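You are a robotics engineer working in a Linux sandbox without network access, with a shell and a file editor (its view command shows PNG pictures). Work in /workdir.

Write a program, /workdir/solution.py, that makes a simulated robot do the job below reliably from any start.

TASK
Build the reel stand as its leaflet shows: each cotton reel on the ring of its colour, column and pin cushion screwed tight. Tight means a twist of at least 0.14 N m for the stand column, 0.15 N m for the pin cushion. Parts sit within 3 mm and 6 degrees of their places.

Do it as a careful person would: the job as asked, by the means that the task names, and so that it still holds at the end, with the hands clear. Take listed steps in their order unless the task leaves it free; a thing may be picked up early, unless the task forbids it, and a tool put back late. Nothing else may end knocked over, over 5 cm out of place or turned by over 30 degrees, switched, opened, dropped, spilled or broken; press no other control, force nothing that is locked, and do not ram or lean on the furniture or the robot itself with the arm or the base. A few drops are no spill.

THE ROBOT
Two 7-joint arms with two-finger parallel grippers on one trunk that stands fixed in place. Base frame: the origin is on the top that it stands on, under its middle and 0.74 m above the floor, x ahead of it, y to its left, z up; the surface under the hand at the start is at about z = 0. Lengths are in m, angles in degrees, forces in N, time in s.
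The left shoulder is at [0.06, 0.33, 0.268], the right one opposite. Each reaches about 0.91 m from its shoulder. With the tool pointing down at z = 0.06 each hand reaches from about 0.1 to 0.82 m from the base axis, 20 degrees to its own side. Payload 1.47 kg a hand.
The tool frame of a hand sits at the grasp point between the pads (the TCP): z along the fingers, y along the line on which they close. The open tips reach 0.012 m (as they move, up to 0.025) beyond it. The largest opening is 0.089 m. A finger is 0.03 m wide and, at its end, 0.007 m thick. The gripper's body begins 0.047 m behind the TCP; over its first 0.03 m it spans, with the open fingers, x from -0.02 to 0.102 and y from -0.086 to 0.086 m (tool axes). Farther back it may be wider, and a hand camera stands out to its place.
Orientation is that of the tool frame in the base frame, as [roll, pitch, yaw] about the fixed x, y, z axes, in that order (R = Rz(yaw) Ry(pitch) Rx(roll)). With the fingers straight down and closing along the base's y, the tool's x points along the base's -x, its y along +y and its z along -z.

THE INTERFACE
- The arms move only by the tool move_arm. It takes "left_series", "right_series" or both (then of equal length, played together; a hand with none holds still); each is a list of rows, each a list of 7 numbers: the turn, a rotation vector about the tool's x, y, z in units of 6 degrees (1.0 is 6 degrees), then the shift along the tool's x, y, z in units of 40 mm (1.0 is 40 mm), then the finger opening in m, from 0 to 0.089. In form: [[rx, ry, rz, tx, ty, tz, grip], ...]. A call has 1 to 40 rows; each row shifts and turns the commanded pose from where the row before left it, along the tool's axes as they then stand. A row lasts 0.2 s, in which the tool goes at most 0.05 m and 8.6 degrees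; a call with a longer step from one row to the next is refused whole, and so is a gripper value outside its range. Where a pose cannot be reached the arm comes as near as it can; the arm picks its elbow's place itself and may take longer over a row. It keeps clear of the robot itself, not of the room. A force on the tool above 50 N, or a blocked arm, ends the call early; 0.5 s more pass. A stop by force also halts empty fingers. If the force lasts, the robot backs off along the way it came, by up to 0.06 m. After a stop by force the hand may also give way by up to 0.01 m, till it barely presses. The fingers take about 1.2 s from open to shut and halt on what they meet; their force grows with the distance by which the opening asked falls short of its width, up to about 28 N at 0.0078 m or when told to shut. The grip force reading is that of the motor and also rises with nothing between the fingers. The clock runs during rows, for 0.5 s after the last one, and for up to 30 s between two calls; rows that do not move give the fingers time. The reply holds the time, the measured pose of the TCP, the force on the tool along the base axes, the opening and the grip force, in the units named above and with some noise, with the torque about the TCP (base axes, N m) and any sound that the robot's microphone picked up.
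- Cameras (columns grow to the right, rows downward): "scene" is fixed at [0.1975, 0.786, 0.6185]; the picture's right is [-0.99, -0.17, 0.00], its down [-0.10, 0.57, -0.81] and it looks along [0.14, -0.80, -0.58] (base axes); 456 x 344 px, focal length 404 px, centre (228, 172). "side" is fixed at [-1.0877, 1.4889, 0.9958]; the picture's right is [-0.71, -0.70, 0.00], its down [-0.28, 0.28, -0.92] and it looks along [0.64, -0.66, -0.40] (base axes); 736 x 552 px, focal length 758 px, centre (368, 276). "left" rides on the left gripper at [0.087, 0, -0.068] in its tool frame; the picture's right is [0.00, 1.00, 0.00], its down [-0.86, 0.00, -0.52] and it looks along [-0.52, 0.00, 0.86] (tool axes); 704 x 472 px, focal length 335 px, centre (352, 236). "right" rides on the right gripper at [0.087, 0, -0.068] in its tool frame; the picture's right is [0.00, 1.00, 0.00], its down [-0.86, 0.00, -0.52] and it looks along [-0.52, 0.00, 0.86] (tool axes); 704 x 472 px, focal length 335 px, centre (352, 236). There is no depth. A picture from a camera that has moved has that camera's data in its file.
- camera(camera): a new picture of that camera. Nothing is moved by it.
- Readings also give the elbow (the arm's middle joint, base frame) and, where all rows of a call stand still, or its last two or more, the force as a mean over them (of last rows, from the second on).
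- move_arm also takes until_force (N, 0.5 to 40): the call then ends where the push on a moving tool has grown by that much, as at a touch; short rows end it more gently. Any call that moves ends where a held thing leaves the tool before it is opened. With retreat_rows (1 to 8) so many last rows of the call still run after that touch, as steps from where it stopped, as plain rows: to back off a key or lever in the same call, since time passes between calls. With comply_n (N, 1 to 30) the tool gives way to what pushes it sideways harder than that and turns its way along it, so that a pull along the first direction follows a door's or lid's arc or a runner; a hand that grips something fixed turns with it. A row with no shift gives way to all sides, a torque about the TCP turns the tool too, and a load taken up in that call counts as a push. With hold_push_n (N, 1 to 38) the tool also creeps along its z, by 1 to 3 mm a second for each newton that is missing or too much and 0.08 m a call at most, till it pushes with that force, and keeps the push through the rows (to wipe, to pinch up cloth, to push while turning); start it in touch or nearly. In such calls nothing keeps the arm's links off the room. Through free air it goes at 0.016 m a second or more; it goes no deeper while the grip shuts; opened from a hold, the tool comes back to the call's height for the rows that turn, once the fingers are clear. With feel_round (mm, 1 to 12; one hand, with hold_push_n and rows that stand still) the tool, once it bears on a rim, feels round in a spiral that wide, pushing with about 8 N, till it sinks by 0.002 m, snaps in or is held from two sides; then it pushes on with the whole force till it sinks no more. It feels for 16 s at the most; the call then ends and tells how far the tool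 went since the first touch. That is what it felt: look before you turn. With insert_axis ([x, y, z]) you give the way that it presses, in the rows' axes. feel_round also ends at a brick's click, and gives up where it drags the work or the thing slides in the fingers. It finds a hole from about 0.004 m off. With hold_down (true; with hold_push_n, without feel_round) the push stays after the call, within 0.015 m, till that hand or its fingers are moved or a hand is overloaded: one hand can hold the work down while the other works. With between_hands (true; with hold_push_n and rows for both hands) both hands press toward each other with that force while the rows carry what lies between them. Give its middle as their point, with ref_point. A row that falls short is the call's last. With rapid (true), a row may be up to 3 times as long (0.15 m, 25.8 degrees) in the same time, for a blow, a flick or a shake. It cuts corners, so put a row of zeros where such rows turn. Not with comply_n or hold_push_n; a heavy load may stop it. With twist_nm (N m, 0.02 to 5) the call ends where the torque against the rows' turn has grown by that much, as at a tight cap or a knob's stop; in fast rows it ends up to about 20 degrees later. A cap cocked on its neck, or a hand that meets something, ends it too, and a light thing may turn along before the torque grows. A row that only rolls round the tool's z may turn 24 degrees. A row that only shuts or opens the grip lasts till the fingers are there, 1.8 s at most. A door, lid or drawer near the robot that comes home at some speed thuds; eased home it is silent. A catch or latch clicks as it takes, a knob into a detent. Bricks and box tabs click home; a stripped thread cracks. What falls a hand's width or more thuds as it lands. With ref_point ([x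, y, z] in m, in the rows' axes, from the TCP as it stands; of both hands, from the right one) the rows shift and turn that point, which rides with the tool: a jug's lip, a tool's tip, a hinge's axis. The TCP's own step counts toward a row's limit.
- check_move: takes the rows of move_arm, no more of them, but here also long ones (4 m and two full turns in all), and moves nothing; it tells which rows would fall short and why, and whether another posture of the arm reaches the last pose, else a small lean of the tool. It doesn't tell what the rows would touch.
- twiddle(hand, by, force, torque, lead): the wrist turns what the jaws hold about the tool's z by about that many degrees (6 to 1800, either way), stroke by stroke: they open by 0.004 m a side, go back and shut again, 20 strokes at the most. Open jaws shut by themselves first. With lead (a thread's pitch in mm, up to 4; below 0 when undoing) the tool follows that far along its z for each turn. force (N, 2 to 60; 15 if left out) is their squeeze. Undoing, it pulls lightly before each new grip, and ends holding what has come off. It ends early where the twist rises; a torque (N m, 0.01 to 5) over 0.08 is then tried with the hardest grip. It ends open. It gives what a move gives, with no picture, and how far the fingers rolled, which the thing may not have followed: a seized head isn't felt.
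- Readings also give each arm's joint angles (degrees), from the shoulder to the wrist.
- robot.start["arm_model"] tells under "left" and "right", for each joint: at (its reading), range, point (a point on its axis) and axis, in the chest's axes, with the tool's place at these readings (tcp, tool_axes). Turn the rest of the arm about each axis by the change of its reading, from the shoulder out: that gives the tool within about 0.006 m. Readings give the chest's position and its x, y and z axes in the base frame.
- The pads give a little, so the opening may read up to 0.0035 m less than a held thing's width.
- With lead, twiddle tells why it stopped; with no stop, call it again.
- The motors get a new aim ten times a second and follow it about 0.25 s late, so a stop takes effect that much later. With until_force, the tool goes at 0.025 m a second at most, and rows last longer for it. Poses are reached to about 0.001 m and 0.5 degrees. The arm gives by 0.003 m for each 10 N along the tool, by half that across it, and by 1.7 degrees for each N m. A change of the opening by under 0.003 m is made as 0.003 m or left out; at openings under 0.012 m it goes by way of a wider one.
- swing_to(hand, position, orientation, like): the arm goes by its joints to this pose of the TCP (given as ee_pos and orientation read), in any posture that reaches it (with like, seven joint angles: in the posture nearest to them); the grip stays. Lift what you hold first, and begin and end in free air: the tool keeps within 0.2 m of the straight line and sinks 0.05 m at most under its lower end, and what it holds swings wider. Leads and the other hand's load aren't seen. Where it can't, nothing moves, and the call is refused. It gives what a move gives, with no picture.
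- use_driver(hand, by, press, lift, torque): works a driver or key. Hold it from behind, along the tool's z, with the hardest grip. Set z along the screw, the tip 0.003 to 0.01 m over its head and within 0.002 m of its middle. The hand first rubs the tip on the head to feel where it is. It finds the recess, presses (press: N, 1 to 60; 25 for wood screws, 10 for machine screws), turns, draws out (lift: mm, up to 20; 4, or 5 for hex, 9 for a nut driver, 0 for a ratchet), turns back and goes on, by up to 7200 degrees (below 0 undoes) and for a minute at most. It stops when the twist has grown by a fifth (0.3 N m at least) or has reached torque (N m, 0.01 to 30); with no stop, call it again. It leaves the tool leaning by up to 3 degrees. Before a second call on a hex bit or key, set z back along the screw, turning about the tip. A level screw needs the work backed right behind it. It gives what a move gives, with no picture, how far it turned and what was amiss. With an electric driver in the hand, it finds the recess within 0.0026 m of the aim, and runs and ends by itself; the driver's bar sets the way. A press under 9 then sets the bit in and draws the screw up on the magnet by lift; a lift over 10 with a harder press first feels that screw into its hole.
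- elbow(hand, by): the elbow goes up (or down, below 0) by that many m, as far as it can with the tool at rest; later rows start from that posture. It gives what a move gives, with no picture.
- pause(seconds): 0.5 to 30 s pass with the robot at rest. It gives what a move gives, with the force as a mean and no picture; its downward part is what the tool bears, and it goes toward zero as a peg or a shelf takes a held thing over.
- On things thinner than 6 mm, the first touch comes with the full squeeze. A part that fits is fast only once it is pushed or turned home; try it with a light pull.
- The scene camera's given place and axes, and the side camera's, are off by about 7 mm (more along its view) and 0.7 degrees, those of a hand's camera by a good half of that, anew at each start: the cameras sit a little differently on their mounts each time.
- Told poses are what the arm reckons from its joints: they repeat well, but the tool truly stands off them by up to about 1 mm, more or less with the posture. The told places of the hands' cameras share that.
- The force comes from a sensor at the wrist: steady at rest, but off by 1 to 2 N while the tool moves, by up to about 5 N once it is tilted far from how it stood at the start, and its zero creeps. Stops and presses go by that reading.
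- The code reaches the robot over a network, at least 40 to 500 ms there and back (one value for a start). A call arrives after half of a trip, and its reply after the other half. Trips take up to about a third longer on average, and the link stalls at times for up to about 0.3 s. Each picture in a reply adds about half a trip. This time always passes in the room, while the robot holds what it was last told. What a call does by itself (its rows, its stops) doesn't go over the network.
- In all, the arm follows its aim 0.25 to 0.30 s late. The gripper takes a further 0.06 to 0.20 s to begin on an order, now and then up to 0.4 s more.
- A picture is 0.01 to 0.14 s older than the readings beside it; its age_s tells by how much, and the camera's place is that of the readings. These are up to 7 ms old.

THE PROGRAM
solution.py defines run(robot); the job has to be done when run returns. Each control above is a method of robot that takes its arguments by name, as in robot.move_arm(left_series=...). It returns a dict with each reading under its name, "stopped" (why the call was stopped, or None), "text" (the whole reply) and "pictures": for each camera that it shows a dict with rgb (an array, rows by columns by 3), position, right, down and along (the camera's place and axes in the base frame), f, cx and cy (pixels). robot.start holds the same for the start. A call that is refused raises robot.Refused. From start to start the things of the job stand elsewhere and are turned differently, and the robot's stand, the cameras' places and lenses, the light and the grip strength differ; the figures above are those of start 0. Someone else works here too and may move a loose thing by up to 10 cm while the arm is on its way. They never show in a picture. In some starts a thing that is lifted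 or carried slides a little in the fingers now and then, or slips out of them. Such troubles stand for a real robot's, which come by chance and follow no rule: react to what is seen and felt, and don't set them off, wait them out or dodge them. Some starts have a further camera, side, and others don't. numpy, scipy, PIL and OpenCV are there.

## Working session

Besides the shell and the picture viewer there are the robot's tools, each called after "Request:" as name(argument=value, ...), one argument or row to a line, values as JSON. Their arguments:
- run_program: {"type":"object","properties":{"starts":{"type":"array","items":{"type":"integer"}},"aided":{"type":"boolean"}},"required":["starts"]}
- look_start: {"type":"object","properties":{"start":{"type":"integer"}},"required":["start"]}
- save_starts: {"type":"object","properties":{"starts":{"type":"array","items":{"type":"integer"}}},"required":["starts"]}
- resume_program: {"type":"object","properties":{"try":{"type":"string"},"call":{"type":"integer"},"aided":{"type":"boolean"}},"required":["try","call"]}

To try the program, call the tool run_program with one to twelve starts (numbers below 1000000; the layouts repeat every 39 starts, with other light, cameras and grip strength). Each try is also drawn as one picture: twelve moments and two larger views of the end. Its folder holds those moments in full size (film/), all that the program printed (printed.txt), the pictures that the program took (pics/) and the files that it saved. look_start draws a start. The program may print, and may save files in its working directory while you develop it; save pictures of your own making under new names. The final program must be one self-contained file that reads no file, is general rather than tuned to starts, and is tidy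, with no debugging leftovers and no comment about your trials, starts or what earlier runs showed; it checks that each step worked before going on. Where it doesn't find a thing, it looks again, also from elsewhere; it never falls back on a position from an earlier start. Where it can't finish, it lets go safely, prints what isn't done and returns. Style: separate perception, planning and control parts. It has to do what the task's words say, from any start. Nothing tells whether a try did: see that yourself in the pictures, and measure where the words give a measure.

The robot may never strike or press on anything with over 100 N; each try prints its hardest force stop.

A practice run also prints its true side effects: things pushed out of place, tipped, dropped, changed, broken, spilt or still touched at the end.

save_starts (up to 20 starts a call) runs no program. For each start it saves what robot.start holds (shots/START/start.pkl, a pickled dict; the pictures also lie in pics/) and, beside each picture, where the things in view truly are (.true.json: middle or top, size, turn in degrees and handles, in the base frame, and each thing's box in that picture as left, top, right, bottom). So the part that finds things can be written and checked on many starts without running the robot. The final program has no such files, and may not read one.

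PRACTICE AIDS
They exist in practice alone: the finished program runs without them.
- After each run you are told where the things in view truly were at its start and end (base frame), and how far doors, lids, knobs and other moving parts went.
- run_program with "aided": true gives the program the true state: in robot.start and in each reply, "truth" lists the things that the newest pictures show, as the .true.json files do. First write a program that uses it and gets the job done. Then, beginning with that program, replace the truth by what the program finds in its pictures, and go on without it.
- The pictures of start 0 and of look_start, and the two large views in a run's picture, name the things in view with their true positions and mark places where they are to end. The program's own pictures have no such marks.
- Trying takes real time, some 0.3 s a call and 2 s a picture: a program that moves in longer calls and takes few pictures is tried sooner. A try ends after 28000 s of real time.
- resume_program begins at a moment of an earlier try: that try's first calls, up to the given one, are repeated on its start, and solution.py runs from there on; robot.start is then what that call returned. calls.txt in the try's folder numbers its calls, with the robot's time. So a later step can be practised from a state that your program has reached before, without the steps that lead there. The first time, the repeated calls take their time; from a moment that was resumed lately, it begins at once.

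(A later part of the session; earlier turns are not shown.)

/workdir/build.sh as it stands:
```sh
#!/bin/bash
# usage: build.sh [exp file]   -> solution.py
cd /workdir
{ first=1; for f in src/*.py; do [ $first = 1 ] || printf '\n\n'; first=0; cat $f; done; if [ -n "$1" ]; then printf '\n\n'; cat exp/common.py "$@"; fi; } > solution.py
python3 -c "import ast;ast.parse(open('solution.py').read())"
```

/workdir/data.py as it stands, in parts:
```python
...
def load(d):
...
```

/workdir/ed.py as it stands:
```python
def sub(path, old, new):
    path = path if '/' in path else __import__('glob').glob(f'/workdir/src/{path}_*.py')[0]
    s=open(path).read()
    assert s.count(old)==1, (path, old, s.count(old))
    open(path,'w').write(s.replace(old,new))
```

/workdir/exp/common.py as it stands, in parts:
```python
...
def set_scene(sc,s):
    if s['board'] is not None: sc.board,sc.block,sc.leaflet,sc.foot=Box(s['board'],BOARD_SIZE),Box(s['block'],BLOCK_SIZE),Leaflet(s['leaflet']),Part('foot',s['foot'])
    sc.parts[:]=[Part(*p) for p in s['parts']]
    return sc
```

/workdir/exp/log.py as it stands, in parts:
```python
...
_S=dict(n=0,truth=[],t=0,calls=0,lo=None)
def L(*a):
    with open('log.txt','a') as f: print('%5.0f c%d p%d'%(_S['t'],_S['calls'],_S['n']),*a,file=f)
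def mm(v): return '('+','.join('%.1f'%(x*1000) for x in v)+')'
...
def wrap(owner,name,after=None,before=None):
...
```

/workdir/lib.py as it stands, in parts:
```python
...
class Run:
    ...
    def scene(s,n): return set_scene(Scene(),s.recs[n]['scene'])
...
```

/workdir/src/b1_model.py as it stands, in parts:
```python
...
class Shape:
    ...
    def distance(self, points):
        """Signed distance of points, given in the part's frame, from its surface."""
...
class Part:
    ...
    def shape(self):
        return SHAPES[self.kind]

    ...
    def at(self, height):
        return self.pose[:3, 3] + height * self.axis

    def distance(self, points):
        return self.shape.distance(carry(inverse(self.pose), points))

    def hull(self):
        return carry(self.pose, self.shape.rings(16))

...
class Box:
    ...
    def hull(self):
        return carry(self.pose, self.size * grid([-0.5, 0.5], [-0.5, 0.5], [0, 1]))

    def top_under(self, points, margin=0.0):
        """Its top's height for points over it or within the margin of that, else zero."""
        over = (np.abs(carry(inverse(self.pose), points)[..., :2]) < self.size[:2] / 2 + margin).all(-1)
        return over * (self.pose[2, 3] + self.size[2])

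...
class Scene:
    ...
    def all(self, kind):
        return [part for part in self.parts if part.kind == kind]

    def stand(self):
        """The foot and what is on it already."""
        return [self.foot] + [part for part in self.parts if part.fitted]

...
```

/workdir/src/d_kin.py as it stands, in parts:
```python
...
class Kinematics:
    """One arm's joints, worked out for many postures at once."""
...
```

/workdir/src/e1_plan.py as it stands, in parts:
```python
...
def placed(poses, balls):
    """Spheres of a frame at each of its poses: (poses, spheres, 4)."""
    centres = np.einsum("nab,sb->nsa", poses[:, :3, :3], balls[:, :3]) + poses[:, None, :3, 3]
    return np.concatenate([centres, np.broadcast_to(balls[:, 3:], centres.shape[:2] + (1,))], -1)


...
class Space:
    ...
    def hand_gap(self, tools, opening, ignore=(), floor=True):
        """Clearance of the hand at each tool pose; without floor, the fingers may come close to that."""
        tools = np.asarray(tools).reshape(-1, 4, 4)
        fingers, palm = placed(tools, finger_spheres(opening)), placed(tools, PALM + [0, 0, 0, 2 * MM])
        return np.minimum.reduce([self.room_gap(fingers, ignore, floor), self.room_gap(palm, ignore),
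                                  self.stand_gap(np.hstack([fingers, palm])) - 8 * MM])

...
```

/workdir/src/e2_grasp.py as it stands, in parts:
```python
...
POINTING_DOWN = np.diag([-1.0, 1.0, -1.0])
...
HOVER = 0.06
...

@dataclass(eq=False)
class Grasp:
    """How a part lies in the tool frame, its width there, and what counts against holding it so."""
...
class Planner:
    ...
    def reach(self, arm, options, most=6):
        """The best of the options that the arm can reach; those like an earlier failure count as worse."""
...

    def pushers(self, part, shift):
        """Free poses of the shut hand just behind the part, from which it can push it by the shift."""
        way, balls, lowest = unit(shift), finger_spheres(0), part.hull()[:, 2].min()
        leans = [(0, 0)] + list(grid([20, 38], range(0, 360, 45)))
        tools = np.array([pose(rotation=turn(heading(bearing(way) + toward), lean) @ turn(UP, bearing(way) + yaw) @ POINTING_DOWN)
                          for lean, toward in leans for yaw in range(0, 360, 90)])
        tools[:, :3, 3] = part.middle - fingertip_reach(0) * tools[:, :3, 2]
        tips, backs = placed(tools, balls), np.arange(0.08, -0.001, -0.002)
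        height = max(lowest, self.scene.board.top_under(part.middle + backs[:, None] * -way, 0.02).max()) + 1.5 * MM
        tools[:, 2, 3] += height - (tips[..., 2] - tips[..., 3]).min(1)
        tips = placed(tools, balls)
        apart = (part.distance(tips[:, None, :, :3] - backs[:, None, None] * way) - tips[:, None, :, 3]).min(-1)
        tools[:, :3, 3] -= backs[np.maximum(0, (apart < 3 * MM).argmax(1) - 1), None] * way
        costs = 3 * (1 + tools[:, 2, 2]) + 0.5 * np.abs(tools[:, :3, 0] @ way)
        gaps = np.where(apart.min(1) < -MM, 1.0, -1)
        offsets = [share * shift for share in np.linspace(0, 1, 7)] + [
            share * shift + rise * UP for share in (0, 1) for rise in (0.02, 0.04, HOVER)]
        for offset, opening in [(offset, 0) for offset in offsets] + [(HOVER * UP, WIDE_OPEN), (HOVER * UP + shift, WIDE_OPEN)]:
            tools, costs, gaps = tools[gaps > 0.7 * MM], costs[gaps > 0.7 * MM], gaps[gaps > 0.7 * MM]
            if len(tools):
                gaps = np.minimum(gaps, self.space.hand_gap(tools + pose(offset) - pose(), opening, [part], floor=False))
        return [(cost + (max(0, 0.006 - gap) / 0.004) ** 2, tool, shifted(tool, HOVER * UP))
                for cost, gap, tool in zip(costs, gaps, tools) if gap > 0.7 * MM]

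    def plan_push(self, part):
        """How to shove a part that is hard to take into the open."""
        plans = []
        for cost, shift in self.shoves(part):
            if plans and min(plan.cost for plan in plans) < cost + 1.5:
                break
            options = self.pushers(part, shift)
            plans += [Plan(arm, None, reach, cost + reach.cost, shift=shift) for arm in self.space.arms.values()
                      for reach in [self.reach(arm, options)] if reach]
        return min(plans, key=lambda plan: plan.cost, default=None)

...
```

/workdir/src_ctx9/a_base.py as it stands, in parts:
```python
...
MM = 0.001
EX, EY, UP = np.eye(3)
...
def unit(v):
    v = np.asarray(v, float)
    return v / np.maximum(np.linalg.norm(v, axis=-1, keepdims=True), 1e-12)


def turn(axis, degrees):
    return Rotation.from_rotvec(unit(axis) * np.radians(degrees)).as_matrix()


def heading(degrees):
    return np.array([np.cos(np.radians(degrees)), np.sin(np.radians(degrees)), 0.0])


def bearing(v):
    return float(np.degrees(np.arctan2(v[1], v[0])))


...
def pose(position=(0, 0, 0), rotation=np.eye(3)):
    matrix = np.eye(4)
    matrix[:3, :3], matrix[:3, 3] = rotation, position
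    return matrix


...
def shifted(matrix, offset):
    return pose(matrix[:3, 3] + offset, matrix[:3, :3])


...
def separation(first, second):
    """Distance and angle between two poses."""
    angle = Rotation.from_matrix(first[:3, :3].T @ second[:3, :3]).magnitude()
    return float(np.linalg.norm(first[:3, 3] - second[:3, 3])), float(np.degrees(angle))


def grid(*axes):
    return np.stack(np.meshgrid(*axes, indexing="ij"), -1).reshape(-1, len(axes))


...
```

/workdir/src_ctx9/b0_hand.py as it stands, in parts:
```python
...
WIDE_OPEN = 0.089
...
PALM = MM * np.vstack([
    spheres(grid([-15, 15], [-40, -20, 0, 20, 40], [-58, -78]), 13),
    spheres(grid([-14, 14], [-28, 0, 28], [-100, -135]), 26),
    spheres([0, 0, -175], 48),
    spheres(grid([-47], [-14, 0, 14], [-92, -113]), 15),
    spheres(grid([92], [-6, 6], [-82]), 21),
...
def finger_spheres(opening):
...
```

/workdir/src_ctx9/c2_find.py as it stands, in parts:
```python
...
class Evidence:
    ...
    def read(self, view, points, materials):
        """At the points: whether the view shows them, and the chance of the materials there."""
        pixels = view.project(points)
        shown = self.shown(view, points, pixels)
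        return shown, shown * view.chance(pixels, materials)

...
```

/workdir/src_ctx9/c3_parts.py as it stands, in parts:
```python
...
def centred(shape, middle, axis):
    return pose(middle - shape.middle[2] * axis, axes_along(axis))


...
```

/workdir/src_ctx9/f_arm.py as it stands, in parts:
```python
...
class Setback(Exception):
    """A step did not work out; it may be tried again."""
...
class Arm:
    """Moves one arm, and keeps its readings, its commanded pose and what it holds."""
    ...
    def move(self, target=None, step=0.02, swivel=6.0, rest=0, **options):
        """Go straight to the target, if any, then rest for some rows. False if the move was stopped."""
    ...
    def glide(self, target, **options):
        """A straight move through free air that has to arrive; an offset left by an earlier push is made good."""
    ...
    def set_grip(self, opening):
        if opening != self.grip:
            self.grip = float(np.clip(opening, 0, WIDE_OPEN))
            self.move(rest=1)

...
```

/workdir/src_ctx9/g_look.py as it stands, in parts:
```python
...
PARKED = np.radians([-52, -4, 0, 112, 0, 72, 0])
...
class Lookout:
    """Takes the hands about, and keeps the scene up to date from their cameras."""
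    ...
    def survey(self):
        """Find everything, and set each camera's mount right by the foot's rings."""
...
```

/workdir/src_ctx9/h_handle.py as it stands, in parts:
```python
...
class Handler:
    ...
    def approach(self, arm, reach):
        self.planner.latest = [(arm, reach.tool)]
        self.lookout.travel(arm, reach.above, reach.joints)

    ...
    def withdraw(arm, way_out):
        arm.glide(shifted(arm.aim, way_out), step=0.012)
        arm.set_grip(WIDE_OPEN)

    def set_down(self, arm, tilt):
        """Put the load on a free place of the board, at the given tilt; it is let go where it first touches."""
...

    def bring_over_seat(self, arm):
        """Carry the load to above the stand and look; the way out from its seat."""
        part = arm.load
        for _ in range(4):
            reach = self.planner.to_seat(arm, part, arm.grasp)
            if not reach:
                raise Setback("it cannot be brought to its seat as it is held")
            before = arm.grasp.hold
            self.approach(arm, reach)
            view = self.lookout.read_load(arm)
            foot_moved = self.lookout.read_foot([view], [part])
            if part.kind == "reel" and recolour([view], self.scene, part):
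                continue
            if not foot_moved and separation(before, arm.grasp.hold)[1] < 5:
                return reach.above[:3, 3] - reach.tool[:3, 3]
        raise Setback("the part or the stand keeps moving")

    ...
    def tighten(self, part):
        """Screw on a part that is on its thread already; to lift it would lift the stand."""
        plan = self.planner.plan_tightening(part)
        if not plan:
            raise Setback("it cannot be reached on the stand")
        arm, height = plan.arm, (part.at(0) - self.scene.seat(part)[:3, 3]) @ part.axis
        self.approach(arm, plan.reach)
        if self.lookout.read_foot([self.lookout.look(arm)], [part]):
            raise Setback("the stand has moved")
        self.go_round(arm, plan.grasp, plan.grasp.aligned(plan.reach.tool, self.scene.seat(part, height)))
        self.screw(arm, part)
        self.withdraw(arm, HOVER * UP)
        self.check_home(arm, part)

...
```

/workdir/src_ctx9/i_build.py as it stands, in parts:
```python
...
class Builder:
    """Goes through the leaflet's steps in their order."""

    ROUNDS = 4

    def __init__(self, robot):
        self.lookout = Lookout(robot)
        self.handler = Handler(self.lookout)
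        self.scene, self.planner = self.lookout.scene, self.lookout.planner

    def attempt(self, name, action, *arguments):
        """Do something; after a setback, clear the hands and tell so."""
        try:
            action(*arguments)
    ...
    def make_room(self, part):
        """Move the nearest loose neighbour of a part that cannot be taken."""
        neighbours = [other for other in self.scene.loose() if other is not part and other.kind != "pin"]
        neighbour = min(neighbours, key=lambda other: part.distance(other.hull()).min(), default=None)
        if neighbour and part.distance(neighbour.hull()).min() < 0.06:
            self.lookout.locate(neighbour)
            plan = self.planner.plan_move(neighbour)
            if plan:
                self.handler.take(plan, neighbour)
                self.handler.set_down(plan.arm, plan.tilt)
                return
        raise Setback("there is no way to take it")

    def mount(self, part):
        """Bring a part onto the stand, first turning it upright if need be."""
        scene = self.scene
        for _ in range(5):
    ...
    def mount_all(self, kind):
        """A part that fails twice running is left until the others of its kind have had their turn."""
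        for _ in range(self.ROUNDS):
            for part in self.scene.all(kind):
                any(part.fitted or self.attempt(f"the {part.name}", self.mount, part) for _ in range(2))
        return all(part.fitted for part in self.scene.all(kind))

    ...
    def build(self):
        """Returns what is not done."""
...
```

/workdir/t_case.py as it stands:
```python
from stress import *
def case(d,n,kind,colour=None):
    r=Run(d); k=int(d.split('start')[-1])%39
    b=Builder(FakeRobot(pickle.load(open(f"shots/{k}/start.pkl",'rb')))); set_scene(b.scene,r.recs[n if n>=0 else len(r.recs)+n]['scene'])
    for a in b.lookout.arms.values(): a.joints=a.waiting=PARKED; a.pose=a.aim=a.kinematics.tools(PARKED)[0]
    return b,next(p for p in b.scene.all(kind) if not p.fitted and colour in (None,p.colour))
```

```bash
cd /workdir && grep -n "green reel\|RECOVER\|DROP" runs/023_start520/log.txt | sed -n '1,60p' | cut -c1-200 | tail -32
```

```text
53:  414 c154 p36 DROP pin for the red ring (422.3,137.0,159.5)
55:  417 c156 p36 RECOVER Setback('dropped on purpose') ['mount', '_take', '_let_go']
97:  549 c241 p55 DROP pin for the blue ring (357.9,-27.4,260.6)
100:  552 c243 p55 RECOVER Setback('dropped on purpose') ['mount', 'fit', 'insert', '_over', '_let_go']
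124:  648 c302 p68 RECOVER Setback('the foot is not to be seen') ['mount', 'fit', 'insert', 'bring_over_seat', 'read_foot']
145:  750 c357 p78 RECOVER Setback('the fingers did not close on it as they should') ['mount', '_take', 'take', 'close_on']
192:  986 c475 p102 find green reel [100, 101] (455.3,-310.8,30.6) m 0.60 err(0.3,-0.8,-0.4) tilt 1/0
193:  986 c475 p102 PLAN green reel (455.3,-310.8,30.6) t1 az66 -> (None, 'right', 'cost 0.8 lean 0 open 0.044') dt 0
194:  989 c478 p103 confirmed green reel err(0.3,-0.8,-0.4) tilt 1/0 m 0.54
196: 1004 c485 p104 inhand green reel 103 shift (0.8,-0.1,0.1) ang 0.7 m 0.59 err(-0.2,-0.2,-0.8) tilt 1/1 | before err(-1.0,-0.1,-0.7) tilt 0/1
198: 1006 c487 p104 DROP green reel (372.5,-8.9,233.3)
201: 1009 c489 p104 RECOVER Setback('dropped on purpose') ['mount', 'fit', 'insert', '_over', '_let_go']
228: 1132 c558 p118 find green reel [116, 117] (374.8,14.3,60.5) m 0.64 err(0.8,0.3,0.5) tilt 50/50
229: 1132 c558 p118 PLAN green reel (374.8,14.3,60.5) t50 az87 -> (0, 'left', 'cost 10.3 lean 25 open 0.037') dt 8
230: 1145 c562 p119 confirmed green reel err(0.9,0.3,0.3) tilt 50/50 m 0.62
232: 1150 c564 p119 RECOVER Setback('the fingers met something on their way down') ['mount', '_take', 'take', 'close_on', 'go_round']
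233: 1167 c574 p121 find green reel [119, 120] (374.8,14.4,60.2) m 0.67 err(0.8,0.4,0.2) tilt 51/50
234: 1167 c574 p121 PLAN green reel (374.8,14.4,60.2) t51 az86 -> (0, 'right', 'cost 11.5 lean 33 open 0.037') dt 9
235: 1187 c579 p122 confirmed green reel err(0.7,0.4,0.5) tilt 50/50 m 0.58
237: 1191 c581 p122 RECOVER Setback('the fingers met something on their way down') ['mount', '_take', 'take', 'close_on', 'go_round']
238: 1206 c590 p124 find green reel [122, 123] (374.4,14.5,60.1) m 0.66 err(0.4,0.5,0.1) tilt 51/50
239: 1206 c590 p124 PLAN green reel (374.4,14.5,60.1) t51 az86 -> (0, 'left', 'cost 13.3 lean 33 open 0.037') dt 8
240: 1224 c595 p125 confirmed green reel err(0.5,0.4,-0.2) tilt 51/50 m 0.62
242: 1229 c597 p125 RECOVER Setback('the fingers met something on their way down') ['mount', '_take', 'take', 'close_on', 'go_round']
243: 1247 c607 p127 find green reel [125, 126] (374.9,14.2,60.4) m 0.66 err(0.9,0.2,0.4) tilt 51/50
244: 1247 c607 p127 PLAN green reel (374.9,14.2,60.4) t51 az86 -> (0, 'right', 'cost 14.0 lean 25 open 0.037') dt 13
245: 1271 c612 p128 confirmed green reel err(0.8,0.3,0.7) tilt 50/50 m 0.62
247: 1276 c614 p128 RECOVER Setback('the fingers met something on their way down') ['mount', '_take', 'take', 'close_on', 'go_round']
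248: 1291 c623 p130 find green reel [128, 129] (374.4,14.6,60.1) m 0.67 err(0.4,0.6,0.1) tilt 51/50
249: 1291 c623 p130 PLAN green reel (374.4,14.6,60.1) t51 az86 -> (0, 'left', 'cost 14.7 lean 25 open 0.037') dt 14
250: 1315 c628 p131 confirmed green reel err(0.6,0.6,0.3) tilt 51/50 m 0.50
252: 1319 c630 p131 RECOVER Setback('the fingers met something on their way down') ['mount', '_take', 'take', 'close_on', 'go_round']
```

```bash
cd /workdir && python3 - <<'EOF'
import re
p='/workdir/src/e2_grasp.py'; s=open(p).read()
a=s.index('    def pushers(self'); b=s.index('    def plan_push(self')
s=s[:a]+'''    def pushers(self, part, shift):
        """Free poses of the shut hand from which it moves the part: from behind or, lengthwise, by bearing on it."""
        way, backs, options = unit(shift), np.arange(0.08, -0.001, -0.001), []
        height = max(part.hull()[:, 2].min(), self.scene.board.top_under(part.middle - backs[:, None] * way, 0.02).max())
        aims = [(0.5, -way, 3 * MM, 0.0)] + [(share, UP, -MM, 2.0) for share in (0.06, 0.28, 0.5, 0.72, 0.94)
                                             if abs(part.axis @ way) > 0.95]
        for share, side, clearance, cost in aims:
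            tools = pose([*part.at(share * part.shape.height)[:2], height + 1.5 * MM], turn(UP, bearing(way))) @ PUSHING_TOOLS
            tips = placed(tools, finger_spheres(0))
            apart = (part.distance(tips[:, None, :, :3] + backs[:, None, None] * side) - tips[:, None, :, 3]).min(-1)
            tools[:, :3, 3] += backs[(apart < clearance).argmax(1), None] * side
            for tool, gap in self.free_lanes(part, tools[apart.min(1) < -2 * MM], shift):
                options.append((cost + 3 * (1 + tool[2, 2]) + 0.5 * abs(tool[:3, 0] @ way) + (max(0, 0.006 - gap) / 0.004) ** 2,
                                tool, shifted(tool, HOVER * UP)))
        return options

    def free_lanes(self, part, tools, shift):
        """Those tool poses at which the shut hand can come down, go by the shift and rise again, with their clearance."""
        gaps = np.ones(len(tools))
        stations = [(share, 0, 0) for share in np.linspace(0, 1, 8)] + list(grid([0, 1], [0.02, 0.04], [0])) \\
            + list(grid([0, 1], [HOVER], [0, WIDE_OPEN]))
        for share, rise, opening in stations:
            if len(tools):
                moved = [shifted(tool, share * shift + rise * UP) for tool in tools]
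                gaps = np.minimum(gaps, self.space.hand_gap(moved, opening, [part], floor=False))
                tools, gaps = tools[gaps > 0.7 * MM], gaps[gaps > 0.7 * MM]
        return zip(tools, gaps)

'''+s[b:]
s=s.replace('''@dataclass(eq=False)
class Grasp:''','''def pushing_tool(yaw, lean, toward):
    """A pose of the shut hand with the lowest edge of its fingertips at the origin."""
    rotation = turn(heading(toward), lean) @ turn(UP, yaw) @ POINTING_DOWN
    tips = placed(pose(rotation=rotation)[None], finger_spheres(0))[0]
    bottoms = tips[:, :3] - tips[:, 3:] * UP
    return pose(-bottoms[bottoms[:, 2] < bottoms[:, 2].min() + 0.1 * MM].mean(0), rotation)


PUSHING_TOOLS = np.array([pushing_tool(yaw, *lean) for yaw in range(0, 360, 90)
                          for lean in [(0, 0), *grid([20, 38], range(0, 360, 45))]])


@dataclass(eq=False)
class Grasp:''',1)
open(p,'w').write(s)
EOF
export OMP_NUM_THREADS=1 OPENBLAS_NUM_THREADS=1; python3 t_push.py
```

```text
024_start601
    pin for the blue ring [ 0.2847 -0.0894  0.0393] 90 foot 0 pin 4 pin 33 shoves 21 [(130, 40), (120, 40), (160, 40), (140, 35)] -> ('right', 'cost -1.7 reach 1.9', 120, 40, 'z', array([ 0.17, -0.3 , -0.94])) 4s
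       then [ 0.2647 -0.0547  0.013 ] foot 12 pin 41 pin 66 (90, 'right', '10.0 5.5')
023_start505
    pin for the blue ring [0.2237 0.0038 0.0391] 90 foot 0 column 8 pin 14 shoves 7 [(180, 60), (-170, 60), (-160, 65), (-150, 65)] -> ('right', 'cost 1.5 reach 3.0', -150, 65, 'z', array([ 0.17, -0.3 , -0.94])) 3s
       then [ 0.1399 -0.0338  0.004 ] foot 3 pin 22 pin 53 (90, 'right', '8.0 5.5')
023_start508
    pin for the red ring [ 0.4087 -0.0687  0.0129] 90 foot 8 Box 21 pin 27 shoves 18 [(-20, 55), (130, 135), (120, 145), (-10, 55)] -> ('right', 'cost 0.5 reach 2.9', 130, 135, 'z', array([-0.03, -0.34, -0.94])) 3s
       then [0.3219 0.0347 0.013 ] foot 42 Box 55 pin 74 (90, 'right', '4.3 2.0')
023_start520
    green reel [0.3744 0.0146 0.0601] 51 reel -2 foot -0 pin 0 shoves 0 [] -> None 1s
```

```bash
cd /workdir && cat > a_edit.py <<'EOF'
from ed import sub
sub('h', '''    def bring_over_seat(self, arm):
''', '''    def push(self, plan, part):
        """Shove a part along with the shut fingers; if they come down on it, they drag it under a light pressure."""
        arm, tool = plan.arm, plan.reach.tool
        self.approach(arm, plan.reach)
        arm.set_grip(0.0)
        arm.glide(shifted(tool, 0.025 * UP), step=0.005, until_force=6)
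        if not arm.move(shifted(tool, -0.5 * MM * UP), step=2 * MM, until_force=4):
            if separation(arm.pose, tool)[0] > 6 * MM:
                raise Setback("the fingers met something on their way down")
            arm.move(shifted(arm.pose, -1.5 * MM * UP))
        start = arm.pose[:3, 3]
        arm.move(shifted(arm.aim, plan.shift), step=0.003, until_force=10)
        part.pose = shifted(part.pose, arm.pose[:3, 3] - start)
        self.withdraw(arm, HOVER * UP)

    def bring_over_seat(self, arm):
''')
sub('i', '''        """Move the nearest loose neighbour of a part that cannot be taken."""
''', '''        """Move the nearest loose neighbour of a part that is hard to take, else the part itself. False if neither can be."""
''')
sub('i', '''                self.handler.set_down(plan.arm, plan.tilt)
                return
        raise Setback("there is no way to take it")
''', '''                self.handler.set_down(plan.arm, plan.tilt)
                return True
        plan = self.planner.plan_push(part)
        if plan:
            self.handler.push(plan, part)
        return bool(plan)
''')
sub('i', '''            if not plan:
                self.make_room(part)
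                continue
''', '''            if (not plan or plan.cost > self.HARD) and self.make_room(part):
                continue
            if not plan:
                raise Setback("there is no way to take it")
''')
sub('i', '''    ROUNDS = 4
''', '''    ROUNDS = 4
    HARD = 12  # the cost of a plan above which room is made first
''')
EOF
python3 a_edit.py
cat > exp/resume.py <<'EOF'
# ---- development: go on from the scene that an earlier run had at a given view
def _restore(lo):
    recs=[]
    with open('/workdir/runs/%s/views.pkl'%RESUME[0],'rb') as f:
        while True:
            try: recs.append(pickle.load(f))
            except EOFError: break
    rec=recs[RESUME[1]]; set_scene(lo.scene,rec['scene']); lo.sweeps=1
    for r in recs[:RESUME[1]+1]:
        cam=lo.arms[r['hand']].camera; cam.mount,cam.cast=r['mount'],r['cast']
    for a in lo.arms.values():
        if np.abs(a.joints-PARKED).max()>0.3: a.waiting=PARKED
Lookout.survey=_restore
_init0=Kinematics.__init__
_arm0=Arm.__init__
def _arm(self,robot,name):
    if 'arm_model' not in robot.start:
        st=pickle.load(open('/workdir/shots/%d/start.pkl'%(int(RESUME[0].split('start')[-1])%39),'rb'))
        robot.start['arm_model']=st['arm_model']
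    _arm0(self,robot,name)
Arm.__init__=_arm
EOF
python3 - <<'EOF'
import pickle
for d in ['024_start601','023_start505','023_start508','023_start520','024_start597']:
    recs=[]
    with open(f'/workdir/runs/{d}/views.pkl','rb') as f:
        while True:
            try: recs.append(pickle.load(f))
            except EOFError: break
    print(d,[(r['n'],r['call']) for r in recs[-12:]])
    print(open(f'/workdir/runs/{d}/calls.txt').read().split('\n')[-14:])
EOF
grep -n camera runs/024_start601/calls.txt | sed -n '74,78p'; grep -n camera runs/023_start520/calls.txt | sed -n '117,119p';  grep -n camera runs/024_start597/calls.txt | sed -n '124,126p'
```

```text
024_start601 [(73, 320), (74, 326), (75, 334), (76, 338), (77, 343), (78, 347), (79, 352), (80, 356), (81, 361), (82, 365), (83, 370), (84, 374)]
['364 854.0 s pause', '365 854.1 s camera', '366 874.9 s move_arm', '367 877.9 s swing_to', '368 882.7 s swing_to', '369 883.9 s pause', '370 884.0 s camera', '371 886.4 s swing_to', '372 892.1 s swing_to', '373 893.3 s pause', '374 893.5 s camera', '375 915.6 s move_arm', '376 920.3 s swing_to', '']
023_start505 [(96, 402), (97, 407), (98, 414), (99, 418), (100, 425), (101, 428), (102, 431), (103, 434), (104, 437), (105, 441), (106, 445), (107, 449)]
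['440 1078.7 s pause', '441 1079.1 s camera', '442 1098.4 s move_arm', '443 1099.9 s swing_to', '444 1101.2 s pause', '445 1101.6 s camera', '446 1105.1 s swing_to', '447 1109.5 s swing_to', '448 1110.9 s pause', '449 1111.3 s camera', '450 1131.5 s move_arm', '451 1133.5 s swing_to', '452 1136.3 s swing_to', '']
023_start508 [(106, 425), (107, 428), (108, 431), (109, 435), (110, 439), (111, 443), (112, 448), (113, 451), (114, 454), (115, 461), (116, 470), (117, 474)]
['463 924.9 s move_arm', '464 926.5 s move_arm', '465 927.9 s move_arm', '466 930.0 s swing_to', '467 932.0 s swing_to', '468 933.0 s pause', '469 933.1 s camera', '470 935.1 s swing_to', '471 937.9 s swing_to', '472 939.0 s pause', '473 939.0 s camera', '474 956.7 s move_arm', '475 960.6 s swing_to', '']
023_start520 [(119, 570), (120, 574), (121, 579), (122, 586), (123, 590), (124, 595), (125, 603), (126, 607), (127, 612), (128, 619), (129, 623), (130, 628)]
['621 1290.1 s swing_to', '622 1291.3 s pause', '623 1291.4 s camera', '624 1308.5 s swing_to', '625 1311.0 s swing_to', '626 1314.1 s swing_to', '627 1315.2 s pause', '628 1315.3 s camera', '629 1317.5 s move_arm', '630 1319.4 s move_arm', '631 1321.7 s move_arm', '632 1323.4 s move_arm', '633 1326.8 s swing_to', '']
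024_start597 [(114, 515), (115, 522), (116, 526), (117, 534), (118, 537), (119, 540), (120, 543), (121, 550), (122, 557), (123, 562), (124, 565), (125, 568)]
['569 1390.8 s move_arm', '570 1395.0 s move_arm', '571 1397.3 s move_arm', '572 1399.4 s move_arm', '573 1409.5 s swing_to', '574 1412.8 s swing_to', '575 1414.8 s swing_to', '576 1417.8 s swing_to', '577 1419.9 s pause', '578 1421.9 s move_arm', '579 1425.0 s swing_to', '580 1426.9 s swing_to', '581 1428.8 s swing_to', '']
320:320 690.8 s camera
326:326 714.4 s camera
334:334 731.0 s camera
338:338 740.5 s camera
343:343 767.9 s camera
554:554 1125.6 s camera
558:558 1132.2 s camera
562:562 1145.6 s camera
562:562 1369.6 s camera
565:565 1379.3 s camera
568:568 1388.1 s camera
```

```bash
cd /workdir && cat > res.sh <<'EOF'
#!/bin/bash
# usage: res.sh RUN VIEW KIND [more exp files]  : resume build that mounts only one kind
echo "RESUME=('$1',$2)
Builder.build=lambda s:(s.lookout.survey(),s.mount_all('$3'),[p.name for p in s.scene.all('$3') if not p.fitted])[-1]" > exp/_res.py
shift 3
./build.sh exp/_res.py exp/log.py exp/resume.py "$@"
EOF
chmod +x res.sh; cat >> exp/log.py <<'EOF'
wrap(Planner,'plan_push',lambda r,pl,p:L('PUSHPLAN',p.name,r and (r.arm.name,'cost %.1f'%r.cost,mm(r.shift),mm(r.reach.tool[:3,3]),r.reach.tool[:3,2].round(2)),'dt %.0f'%_S['dt']))
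EOF
./res.sh 024_start601 76 pin
```

```text
(no output)
```

Request:
resume_program(
  try="024_start601",
  call=338,
  aided=true,
)

```text
start 601: the program ran to its end; ended at 1222 s after 188 calls; force stops 0; side effects: none; picture: runs/025_start601/film.png
truly, at the start (base frame, m): round stand foot middle [0.325, -0.122, 0.03], turned 93.0 degrees; reel pin middle [0.381, 0.215, 0.049], turned -92.0 degrees; cotton reel middle [0.125, -0.125, 0.014], turned -94.0 degrees; reel pin middle [0.38, 0.175, 0.049], turned -92.0 degrees; cotton reel middle [0.431, -0.421, 0.022], turned 132.0 degrees; reel pin middle [0.378, 0.135, 0.049], turned -92.0 degrees; cotton reel middle [0.171, -0.281, 0.031], turned 128.0 degrees; reel pin middle [0.377, 0.095, 0.049], turned -92.0 degrees; cotton reel middle [0.321, -0.27, 0.031], turned 48.0 degrees; reel pin middle [0.375, 0.055, 0.049], turned -92.0 degrees; cotton reel middle [0.457, -0.348, 0.014], turned 80.0 degrees; steel thimble middle [0.291, -0.371, 0.02], turned 25.0 degrees; button dish middle [0.193, 0.21, 0.019], turned -111.0 degrees; stand column middle [0.133, 0.113, 0.02], turned -141.0 degrees; pin cushion middle [0.161, -0.009, 0.038], turned 80.0 degrees; pin block middle [0.378, 0.135, 0.021], turned -92.0 degrees
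truly, at the end (base frame, m): round stand foot middle [0.321, -0.128, 0.03], turned 95.0 degrees; reel pin middle [0.344, -0.078, 0.053], turned -104.0 degrees; cotton reel middle [0.125, -0.125, 0.014], turned -94.0 degrees; reel pin middle [0.29, -0.083, 0.053], turned -146.0 degrees; cotton reel middle [0.431, -0.421, 0.022], turned 132.0 degrees; reel pin middle [0.268, -0.132, 0.053], turned -61.0 degrees; cotton reel middle [0.171, -0.281, 0.031], turned 128.0 degrees; reel pin middle [0.298, -0.176, 0.053], turned -147.0 degrees; cotton reel middle [0.321, -0.27, 0.031], turned 48.0 degrees; reel pin middle [0.352, -0.172, 0.053], turned -120.0 degrees; cotton reel middle [0.457, -0.348, 0.014], turned 80.0 degrees; steel thimble middle [0.291, -0.371, 0.02], turned 25.0 degrees; button dish middle [0.193, 0.21, 0.019], turned -111.0 degrees; stand column middle [0.321, -0.128, 0.09], turned -28.0 degrees; pin cushion middle [0.161, -0.009, 0.038], turned 80.0 degrees
Setback with the pin for the blue ring: there is no place to set it down.
Setback with the pin for the blue ring: there is no place to set it down.
Setback with the pin for the blue ring: there is no place to set it down.
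Setback with the pin for the blue ring: the stand has moved.
The reel stand is built.
robot time 1222 calls 188 pics 29 cpu 115
```

```bash
cd /workdir; cut -c1-230 runs/025_start601/log.txt
```

```text
  759 c8 p2 find pin for the blue ring [0, 1] (284.6,-89.5,38.8) m 0.79 err(-0.4,-0.5,-0.2) tilt 90/90
  759 c8 p2 PLAN pin for the blue ring (284.6,-89.5,38.8) t90 az-130 -> None dt 16
  759 c8 p2 PUSHPLAN pin for the blue ring ('right', 'cost -1.2', '(-20.0,34.6,0.0)', '(292.6,-103.3,63.9)', array([ 0.17, -0.3 , -0.94])) dt 2
  788 c11 p2 shut right (292.3,-104.2,123.7) op 0.0000
  793 c13 p2   reply right ['until_force'] (292.7,-103.4,69.1) op 0.0000 F [0.2 0.  0.6] stopped in row 12 (right hand): TOUCH
  810 c24 p4 find pin for the blue ring [2, 3] (242.3,-62.1,13.1) m 0.65 err(3.3,3.9,0.1) tilt 91/90
  810 c24 p4 onmate pin for the blue ring [2, 3] off (-88.8,-170.0,-4.2) m 0.23 err(32.1,175.5,-4.2) tilt 6/0
  810 c24 p4 PLAN pin for the blue ring (242.3,-62.1,13.1) t91 az-126 -> (90, 'right', 'cost 9.8 lean 90 open 0.022') dt 9
  822 c27 p5 confirmed pin for the blue ring err(2.3,2.8,-0.1) tilt 90/90 m 0.63
  829 c30 p5 shut right (241.3,-63.6,35.2) op 0.0080
  831 c31 p5 RECOVER Setback('there is no place to set it down') ['mount', 'set_down']
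  864 c35 p5   reply right ['until_force'] (241.2,-63.9,35.4) op 0.0080 F [ 0.1 -0.6  0.9] stopped in row 24 (right hand): TOUCH
  879 c44 p7 find pin for the blue ring [5, 6] (238.6,-66.4,12.4) m 0.79 err(-0.4,-0.4,-0.6) tilt 90/90
  879 c44 p7 PLAN pin for the blue ring (238.6,-66.4,12.4) t90 az-126 -> None dt 16
  879 c44 p7 PUSHPLAN pin for the blue ring ('left', 'cost -0.6', '(-21.7,12.5,0.0)', '(248.6,-64.8,37.7)', array([ 0.33,  0.09, -0.94])) dt 1
  907 c49 p7 shut left (248.3,-64.9,97.4) op 0.0000
  928 c63 p9 find pin for the blue ring [7, 8] (218.8,-53.1,12.5) m 0.82 err(-0.2,-0.1,-0.5) tilt 90/90
  928 c63 p9 PLAN pin for the blue ring (218.8,-53.1,12.5) t90 az-126 -> (90, 'left', 'cost 6.7 lean 90 open 0.022') dt 6
  939 c67 p10 confirmed pin for the blue ring err(-0.1,-0.2,-0.2) tilt 90/90 m 0.69
  948 c70 p10 shut left (218.7,-53.2,35.0) op 0.0076
  950 c71 p10 RECOVER Setback('there is no place to set it down') ['mount', 'set_down']
  979 c75 p10   reply left ['until_force'] (218.8,-53.2,34.7) op 0.0076 F [0.1 0.6 0.4] stopped in row 24 (left hand): TOUCH
  994 c85 p12 find pin for the blue ring [10, 11] (218.6,-53.2,12.2) m 0.80 err(-0.4,-0.2,-0.8) tilt 91/90
  994 c85 p12 PLAN pin for the blue ring (218.6,-53.2,12.2) t91 az-126 -> (90, 'left', 'cost 8.9 lean 90 open 0.022') dt 7
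 1006 c89 p13 confirmed pin for the blue ring err(-0.2,-0.2,-0.4) tilt 91/90 m 0.75
 1014 c92 p13 shut left (235.2,-31.1,35.0) op 0.0076
 1015 c93 p13 RECOVER Setback('there is no place to set it down') ['mount', 'set_down']
 1041 c97 p13   reply left ['until_force'] (234.5,-30.1,35.0) op 0.0076 F [0.  0.6 0.7] stopped in row 23 (left hand): TOUCH
 1056 c107 p15 find pin for the blue ring [13, 14] (218.9,-53.1,12.4) m 0.81 err(-0.1,-0.1,-0.6) tilt 90/90
 1056 c107 p15 PLAN pin for the blue ring (218.9,-53.1,12.4) t90 az-126 -> (90, 'right', 'cost 9.1 lean 90 open 0.081') dt 7
 1074 c113 p16 confirmed pin for the blue ring err(0.2,-0.2,0.0) tilt 90/90 m 0.73
 1082 c116 p16 shut right (219.3,-53.9,29.2) op 0.0720
 1092 c120 p17 inhand pin for the blue ring 16 shift (0.2,0.0,0.0) ang 0.1 m 0.64 err(0.6,0.1,0.1) tilt 90/90 | before err(0.4,0.2,0.1) tilt 90/90
 1099 c122 p17   reply right ['until_force'] (332.9,240.0,29.3) op 0.0720 F [ 0.  -0.2  0.7] stopped in row 11 (right hand): TOUCH
 1118 c134 p19 find pin for the blue ring [17, 18] (333.1,240.2,13.0) m 0.80 err(0.1,0.2,0.0) tilt 90/90
 1118 c134 p19 onmate pin for the blue ring [17, 18] off (-94.3,-209.9,-4.2) m 0.23 err(46.6,-102.3,35.8) tilt 6/90
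 1118 c134 p19 PLAN pin for the blue ring (333.1,240.2,13.0) t90 az88 -> (None, 'left', 'cost 4.2 lean 45 open 0.022') dt 1
 1125 c137 p20 confirmed pin for the blue ring err(0.0,0.1,-0.2) tilt 90/90 m 0.77
 1133 c140 p20 shut left (334.6,274.7,29.6) op 0.0076
 1139 c144 p21 inhand pin for the blue ring 20 shift (0.3,-0.0,0.0) ang 0.1 m 0.49 err(0.0,-0.3,0.1) tilt 0/0 | before err(0.2,-0.2,0.3) tilt 0/0
 1139 c144 p21 foot [20] (324.3,-121.8,29.0) yaw -177.4 sup 0.53 n 82 err(3.3,6.2,-1.0) tilt 0/0 
 1145 c147 p22 inhand pin for the blue ring 21 shift (0.1,-0.0,-0.0) ang 0.1 m 0.51 err(-0.3,-0.2,-0.0) tilt 0/0 | before err(-0.3,-0.2,0.0) tilt 0/0
 1145 c147 p22 foot [21] (321.2,-127.4,29.0) yaw -174.7 sup 0.72 n 207 err(0.2,0.6,-1.0) tilt 0/0 MOVED
 1145 c147 p22 RECOVER Setback('the stand has moved') ['mount', 'fit', 'insert']
 1152 c152 p23 inhand pin for the blue ring 22 shift (0.0,0.0,0.0) ang 0.0 m 0.44 err(0.3,-0.1,-0.3) tilt 0/0 | before err(0.3,-0.1,-0.2) tilt 0/0
 1159 c154 p23   reply left ['until_force'] (253.8,57.5,79.6) op 0.0076 F [-0.3  0.2  0.2] stopped in row 11 (left hand): TOUCH
 1173 c164 p25 find pin for the blue ring [23, 24] (270.4,54.6,44.4) m 0.77 err(0.4,-0.4,-0.6) tilt 0/0
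 1173 c164 p25 PLAN pin for the blue ring (270.4,54.6,44.4) t0 az0 -> (None, 'right', 'cost 0.6 lean 0 open 0.022') dt 0
 1184 c170 p26 confirmed pin for the blue ring err(0.3,-0.6,-0.5) tilt 0/0 m 0.72
 1192 c173 p26 shut right (270.3,54.2,85.0) op 0.0080
 1197 c177 p27 inhand pin for the blue ring 26 shift (0.1,0.0,0.0) ang 0.1 m 0.53 err(-0.0,0.4,-0.5) tilt 0/0 | before err(-0.1,0.5,-0.5) tilt 0/0
 1197 c177 p27 foot [26] (321.1,-127.8,29.0) yaw -174.8 sup 0.84 n 218 err(0.1,0.2,-1.0) tilt 0/0 
 1203 c180 p28 inhand pin for the blue ring 27 shift (-0.0,0.0,0.0) ang 0.1 m 0.53 err(0.2,0.3,-0.2) tilt 0/0 | before err(0.3,0.3,-0.2) tilt 0/0
 1203 c180 p28 foot [27] (321.4,-127.8,29.0) yaw -174.8 sup 0.78 n 203 err(0.4,0.2,-1.0) tilt 0/0 
 1210 c182 p28   reply right ['until_force'] (290.3,-83.1,93.0) op 0.0080 F [0.3 0.1 0.5] stopped in row 22 (right hand): TOUCH
 1210 c182 p28 press_home True z over seat (-0.1,-0.7,-0.5)
 1218 c187 p29 foot [28] (321.2,-127.9,29.0) yaw -174.8 sup 0.82 n 215 err(0.2,0.1,-1.0) tilt 0/0 
 1218 c187 p29 onmate pin for the blue ring [28] off (-0.1,-0.1,-0.3) m 0.63 err(0.3,-0.6,-0.3) tilt 0/0
 1218 c187 p29 is_home pin for the blue ring True
 1222 c188 p29 END cpu 115
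```

```bash
cd /workdir && export OMP_NUM_THREADS=1 OPENBLAS_NUM_THREADS=1; cat > t_tmp.py <<'EOF'
from t_case import *
r=Run('025_start601')
for rec in r.recs: print(rec['n'],rec['call'],[(t['centre'],t['yaw']) for t in rec['truth'] if 'foot' in t['name']])
b,p=case('025_start601',2,'pin','blue'); p.pose=r.recs[1]['scene']['parts'][[i for i,q in enumerate(b.scene.parts) if q is p][0]][1]
pl=b.planner.plan_push(p); T=pl.reach.tool; print(T,pl.shift,pl.reach.cost)
for s,h in [(0,.06),(0,.04),(0,.02),(0,.005),(0,0),(.5,0),(1,0)]:
    t=shifted(T,s*pl.shift+h*UP); B=placed(t[None],np.vstack([finger_spheres(0),PALM]))[0]
    print(s,h,[(o.name,round(float((o.distance(B[:,:3])-B[:,3]).min())*1000,1),int((o.distance(B[:,:3])-B[:,3]).argmin())) for o in b.scene.stand()+[p] if (o.distance(B[:,:3])-B[:,3]).min()<0.012])
EOF
python3 t_tmp.py
```

```text
0 4 [([0.325, -0.122, 0.03], 93.0)]
1 8 [([0.325, -0.122, 0.03], 93.0)]
2 20 [([0.321, -0.128, 0.03], 95.0)]
3 24 [([0.321, -0.128, 0.03], 95.0)]
4 27 [([0.321, -0.128, 0.03], 95.0)]
5 41 [([0.321, -0.128, 0.03], 95.0)]
6 44 [([0.321, -0.128, 0.03], 95.0)]
7 59 [([0.321, -0.128, 0.03], 95.0)]
8 63 [([0.321, -0.128, 0.03], 95.0)]
9 67 [([0.321, -0.128, 0.03], 95.0)]
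10 81 [([0.321, -0.128, 0.03], 95.0)]
11 85 [([0.321, -0.128, 0.03], 95.0)]
12 89 [([0.321, -0.128, 0.03], 95.0)]
13 103 [([0.321, -0.128, 0.03], 95.0)]
14 107 [([0.321, -0.128, 0.03], 95.0)]
15 113 [([0.321, -0.128, 0.03], 95.0)]
16 120 [([0.321, -0.128, 0.03], 95.0)]
17 131 [([0.321, -0.128, 0.03], 95.0)]
18 134 [([0.321, -0.128, 0.03], 95.0)]
19 137 [([0.321, -0.128, 0.03], 95.0)]
20 144 [([0.321, -0.128, 0.03], 95.0)]
21 147 [([0.321, -0.128, 0.03], 95.0)]
22 152 [([0.321, -0.128, 0.03], 95.0)]
23 161 [([0.321, -0.128, 0.03], 95.0)]
24 164 [([0.321, -0.128, 0.03], 95.0)]
25 170 [([0.321, -0.128, 0.03], 95.0)]
26 177 [([0.321, -0.128, 0.03], 95.0)]
27 180 [([0.321, -0.128, 0.03], 95.0)]
28 187 [([0.321, -0.128, 0.03], 95.0)]
[[ 0.866  -0.4698 -0.171   0.307 ]
 [-0.5    -0.8138 -0.2962 -0.0621]
 [ 0.      0.342  -0.9397  0.0652]
 [ 0.      0.      0.      1.    ]] [0.03  0.052 0.   ] 2.3275234948747414
0 0.06 []
0 0.04 []
0 0.02 []
0 0.005 [('foot', 10.5, 34), ('column', 10.3, 86), ('pin for the blue ring', 3.2, 38)]
0 0 [('foot', 5.5, 34), ('column', 8.4, 86), ('pin for the blue ring', -1.8, 38)]
0.5 0 [('foot', 5.5, 42)]
1 0 []
```

```bash
cd /workdir && export OMP_NUM_THREADS=1 OPENBLAS_NUM_THREADS=1; cat > t_tmp.py <<'EOF'
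from t_case import *
r=Run('025_start601')
b,p=case('025_start601',1,'pin','blue'); p.pose=centred(p.shape,np.array([.2846,-.0895,.0388]),heading(-130))
sh=np.array([-.02,.0346,0])
for c,T,_ in b.planner.pushers(p,sh):
  if np.linalg.norm(T[:3,3]-[.2926,-.1033,.0639])<0.002:
    print(c,T)
    for s,h in [(0,.06),(0,.04),(0,.02),(0,.005),(0,0),(.25,0),(.5,0),(1,0)]:
        t=shifted(T,s*sh+h*UP); B=placed(t[None],np.vstack([finger_spheres(0),PALM]))[0]
        print(s,h,[(o.name,round(float((o.distance(B[:,:3])-B[:,3]).min())*1000,1),int((o.distance(B[:,:3])-B[:,3]).argmin())) for o in b.scene.stand()+[p] if (o.distance(B[:,:3])-B[:,3]).min()<0.015])
print(len(finger_spheres(0)))
EOF
python3 t_tmp.py; ls runs/025_start601/film | head -20; sed -n '8,20p' runs/025_start601/calls.txt
```

```text
2.0609246980352296 [[ 0.4703 -0.8658  0.1712  0.2926]
 [-0.8136 -0.5004 -0.2961 -0.1034]
 [ 0.342   0.     -0.9397  0.0639]
 [ 0.      0.      0.      1.    ]]
0 0.06 [('column', 2.2, 60)]
0 0.04 [('pin for the green ring', 11.5, 18), ('column', 2.5, 42)]
0 0.02 [('pin for the green ring', 8.7, 22), ('column', 2.5, 42), ('pin for the blue ring', 12.3, 0)]
0 0.005 [('foot', 6.2, 0), ('pin for the green ring', 4.5, 31), ('column', 2.5, 42), ('pin for the blue ring', 4.2, 0)]
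0 0 [('foot', 1.2, 0), ('pin for the green ring', 3.5, 31), ('column', 2.0, 42), ('pin for the blue ring', 2.8, 0)]
0.25 0 [('foot', 1.2, 0), ('pin for the green ring', 9.5, 26), ('column', 7.9, 60), ('pin for the blue ring', -6.2, 0)]
0.5 0 [('foot', 1.2, 0), ('pin for the green ring', 13.7, 26), ('column', 7.4, 107), ('pin for the blue ring', -4.2, 36)]
1 0 [('foot', 1.4, 34), ('column', 9.8, 107), ('pin for the blue ring', 2.5, 42)]
2.0609246980352296 [[-0.4703  0.8658  0.1712  0.2926]
 [ 0.8136  0.5004 -0.2961 -0.1034]
 [-0.342   0.     -0.9397  0.0639]
 [ 0.      0.      0.      1.    ]]
0 0.06 [('column', 2.2, 10)]
0 0.04 [('pin for the green ring', 11.5, 52), ('column', 2.5, 0)]
0 0.02 [('pin for the green ring', 8.7, 48), ('column', 2.5, 0), ('pin for the blue ring', 12.3, 42)]
0 0.005 [('foot', 6.2, 8), ('pin for the green ring', 4.5, 64), ('column', 2.5, 0), ('pin for the blue ring', 4.2, 42)]
0 0 [('foot', 1.2, 8), ('pin for the green ring', 3.5, 64), ('column', 2.0, 0), ('pin for the blue ring', 2.8, 42)]
0.25 0 [('foot', 1.2, 8), ('pin for the green ring', 9.5, 44), ('column', 7.9, 10), ('pin for the blue ring', -6.2, 42)]
0.5 0 [('foot', 1.2, 8), ('pin for the green ring', 13.7, 44), ('column', 13.7, 0), ('pin for the blue ring', -4.2, 6)]
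1 0 [('foot', 1.4, 8), ('pin for the blue ring', 2.5, 0)]
68
00_0s.png
01_42s.png
02_67s.png
03_121s.png
04_183s.png
05_233s.png
06_395s.png
07_493s.png
08_678s.png
09_946s.png
10_1057s.png
11_1222s.png
8 18.4 s swing_to
9 19.6 s pause
10 19.7 s camera
11 23.8 s swing_to
12 24.9 s pause
13 25.1 s camera
14 26.9 s swing_to
15 28.0 s pause
16 28.2 s camera
17 29.9 s swing_to
18 31.1 s pause
19 31.3 s camera
20 35.2 s swing_to
```

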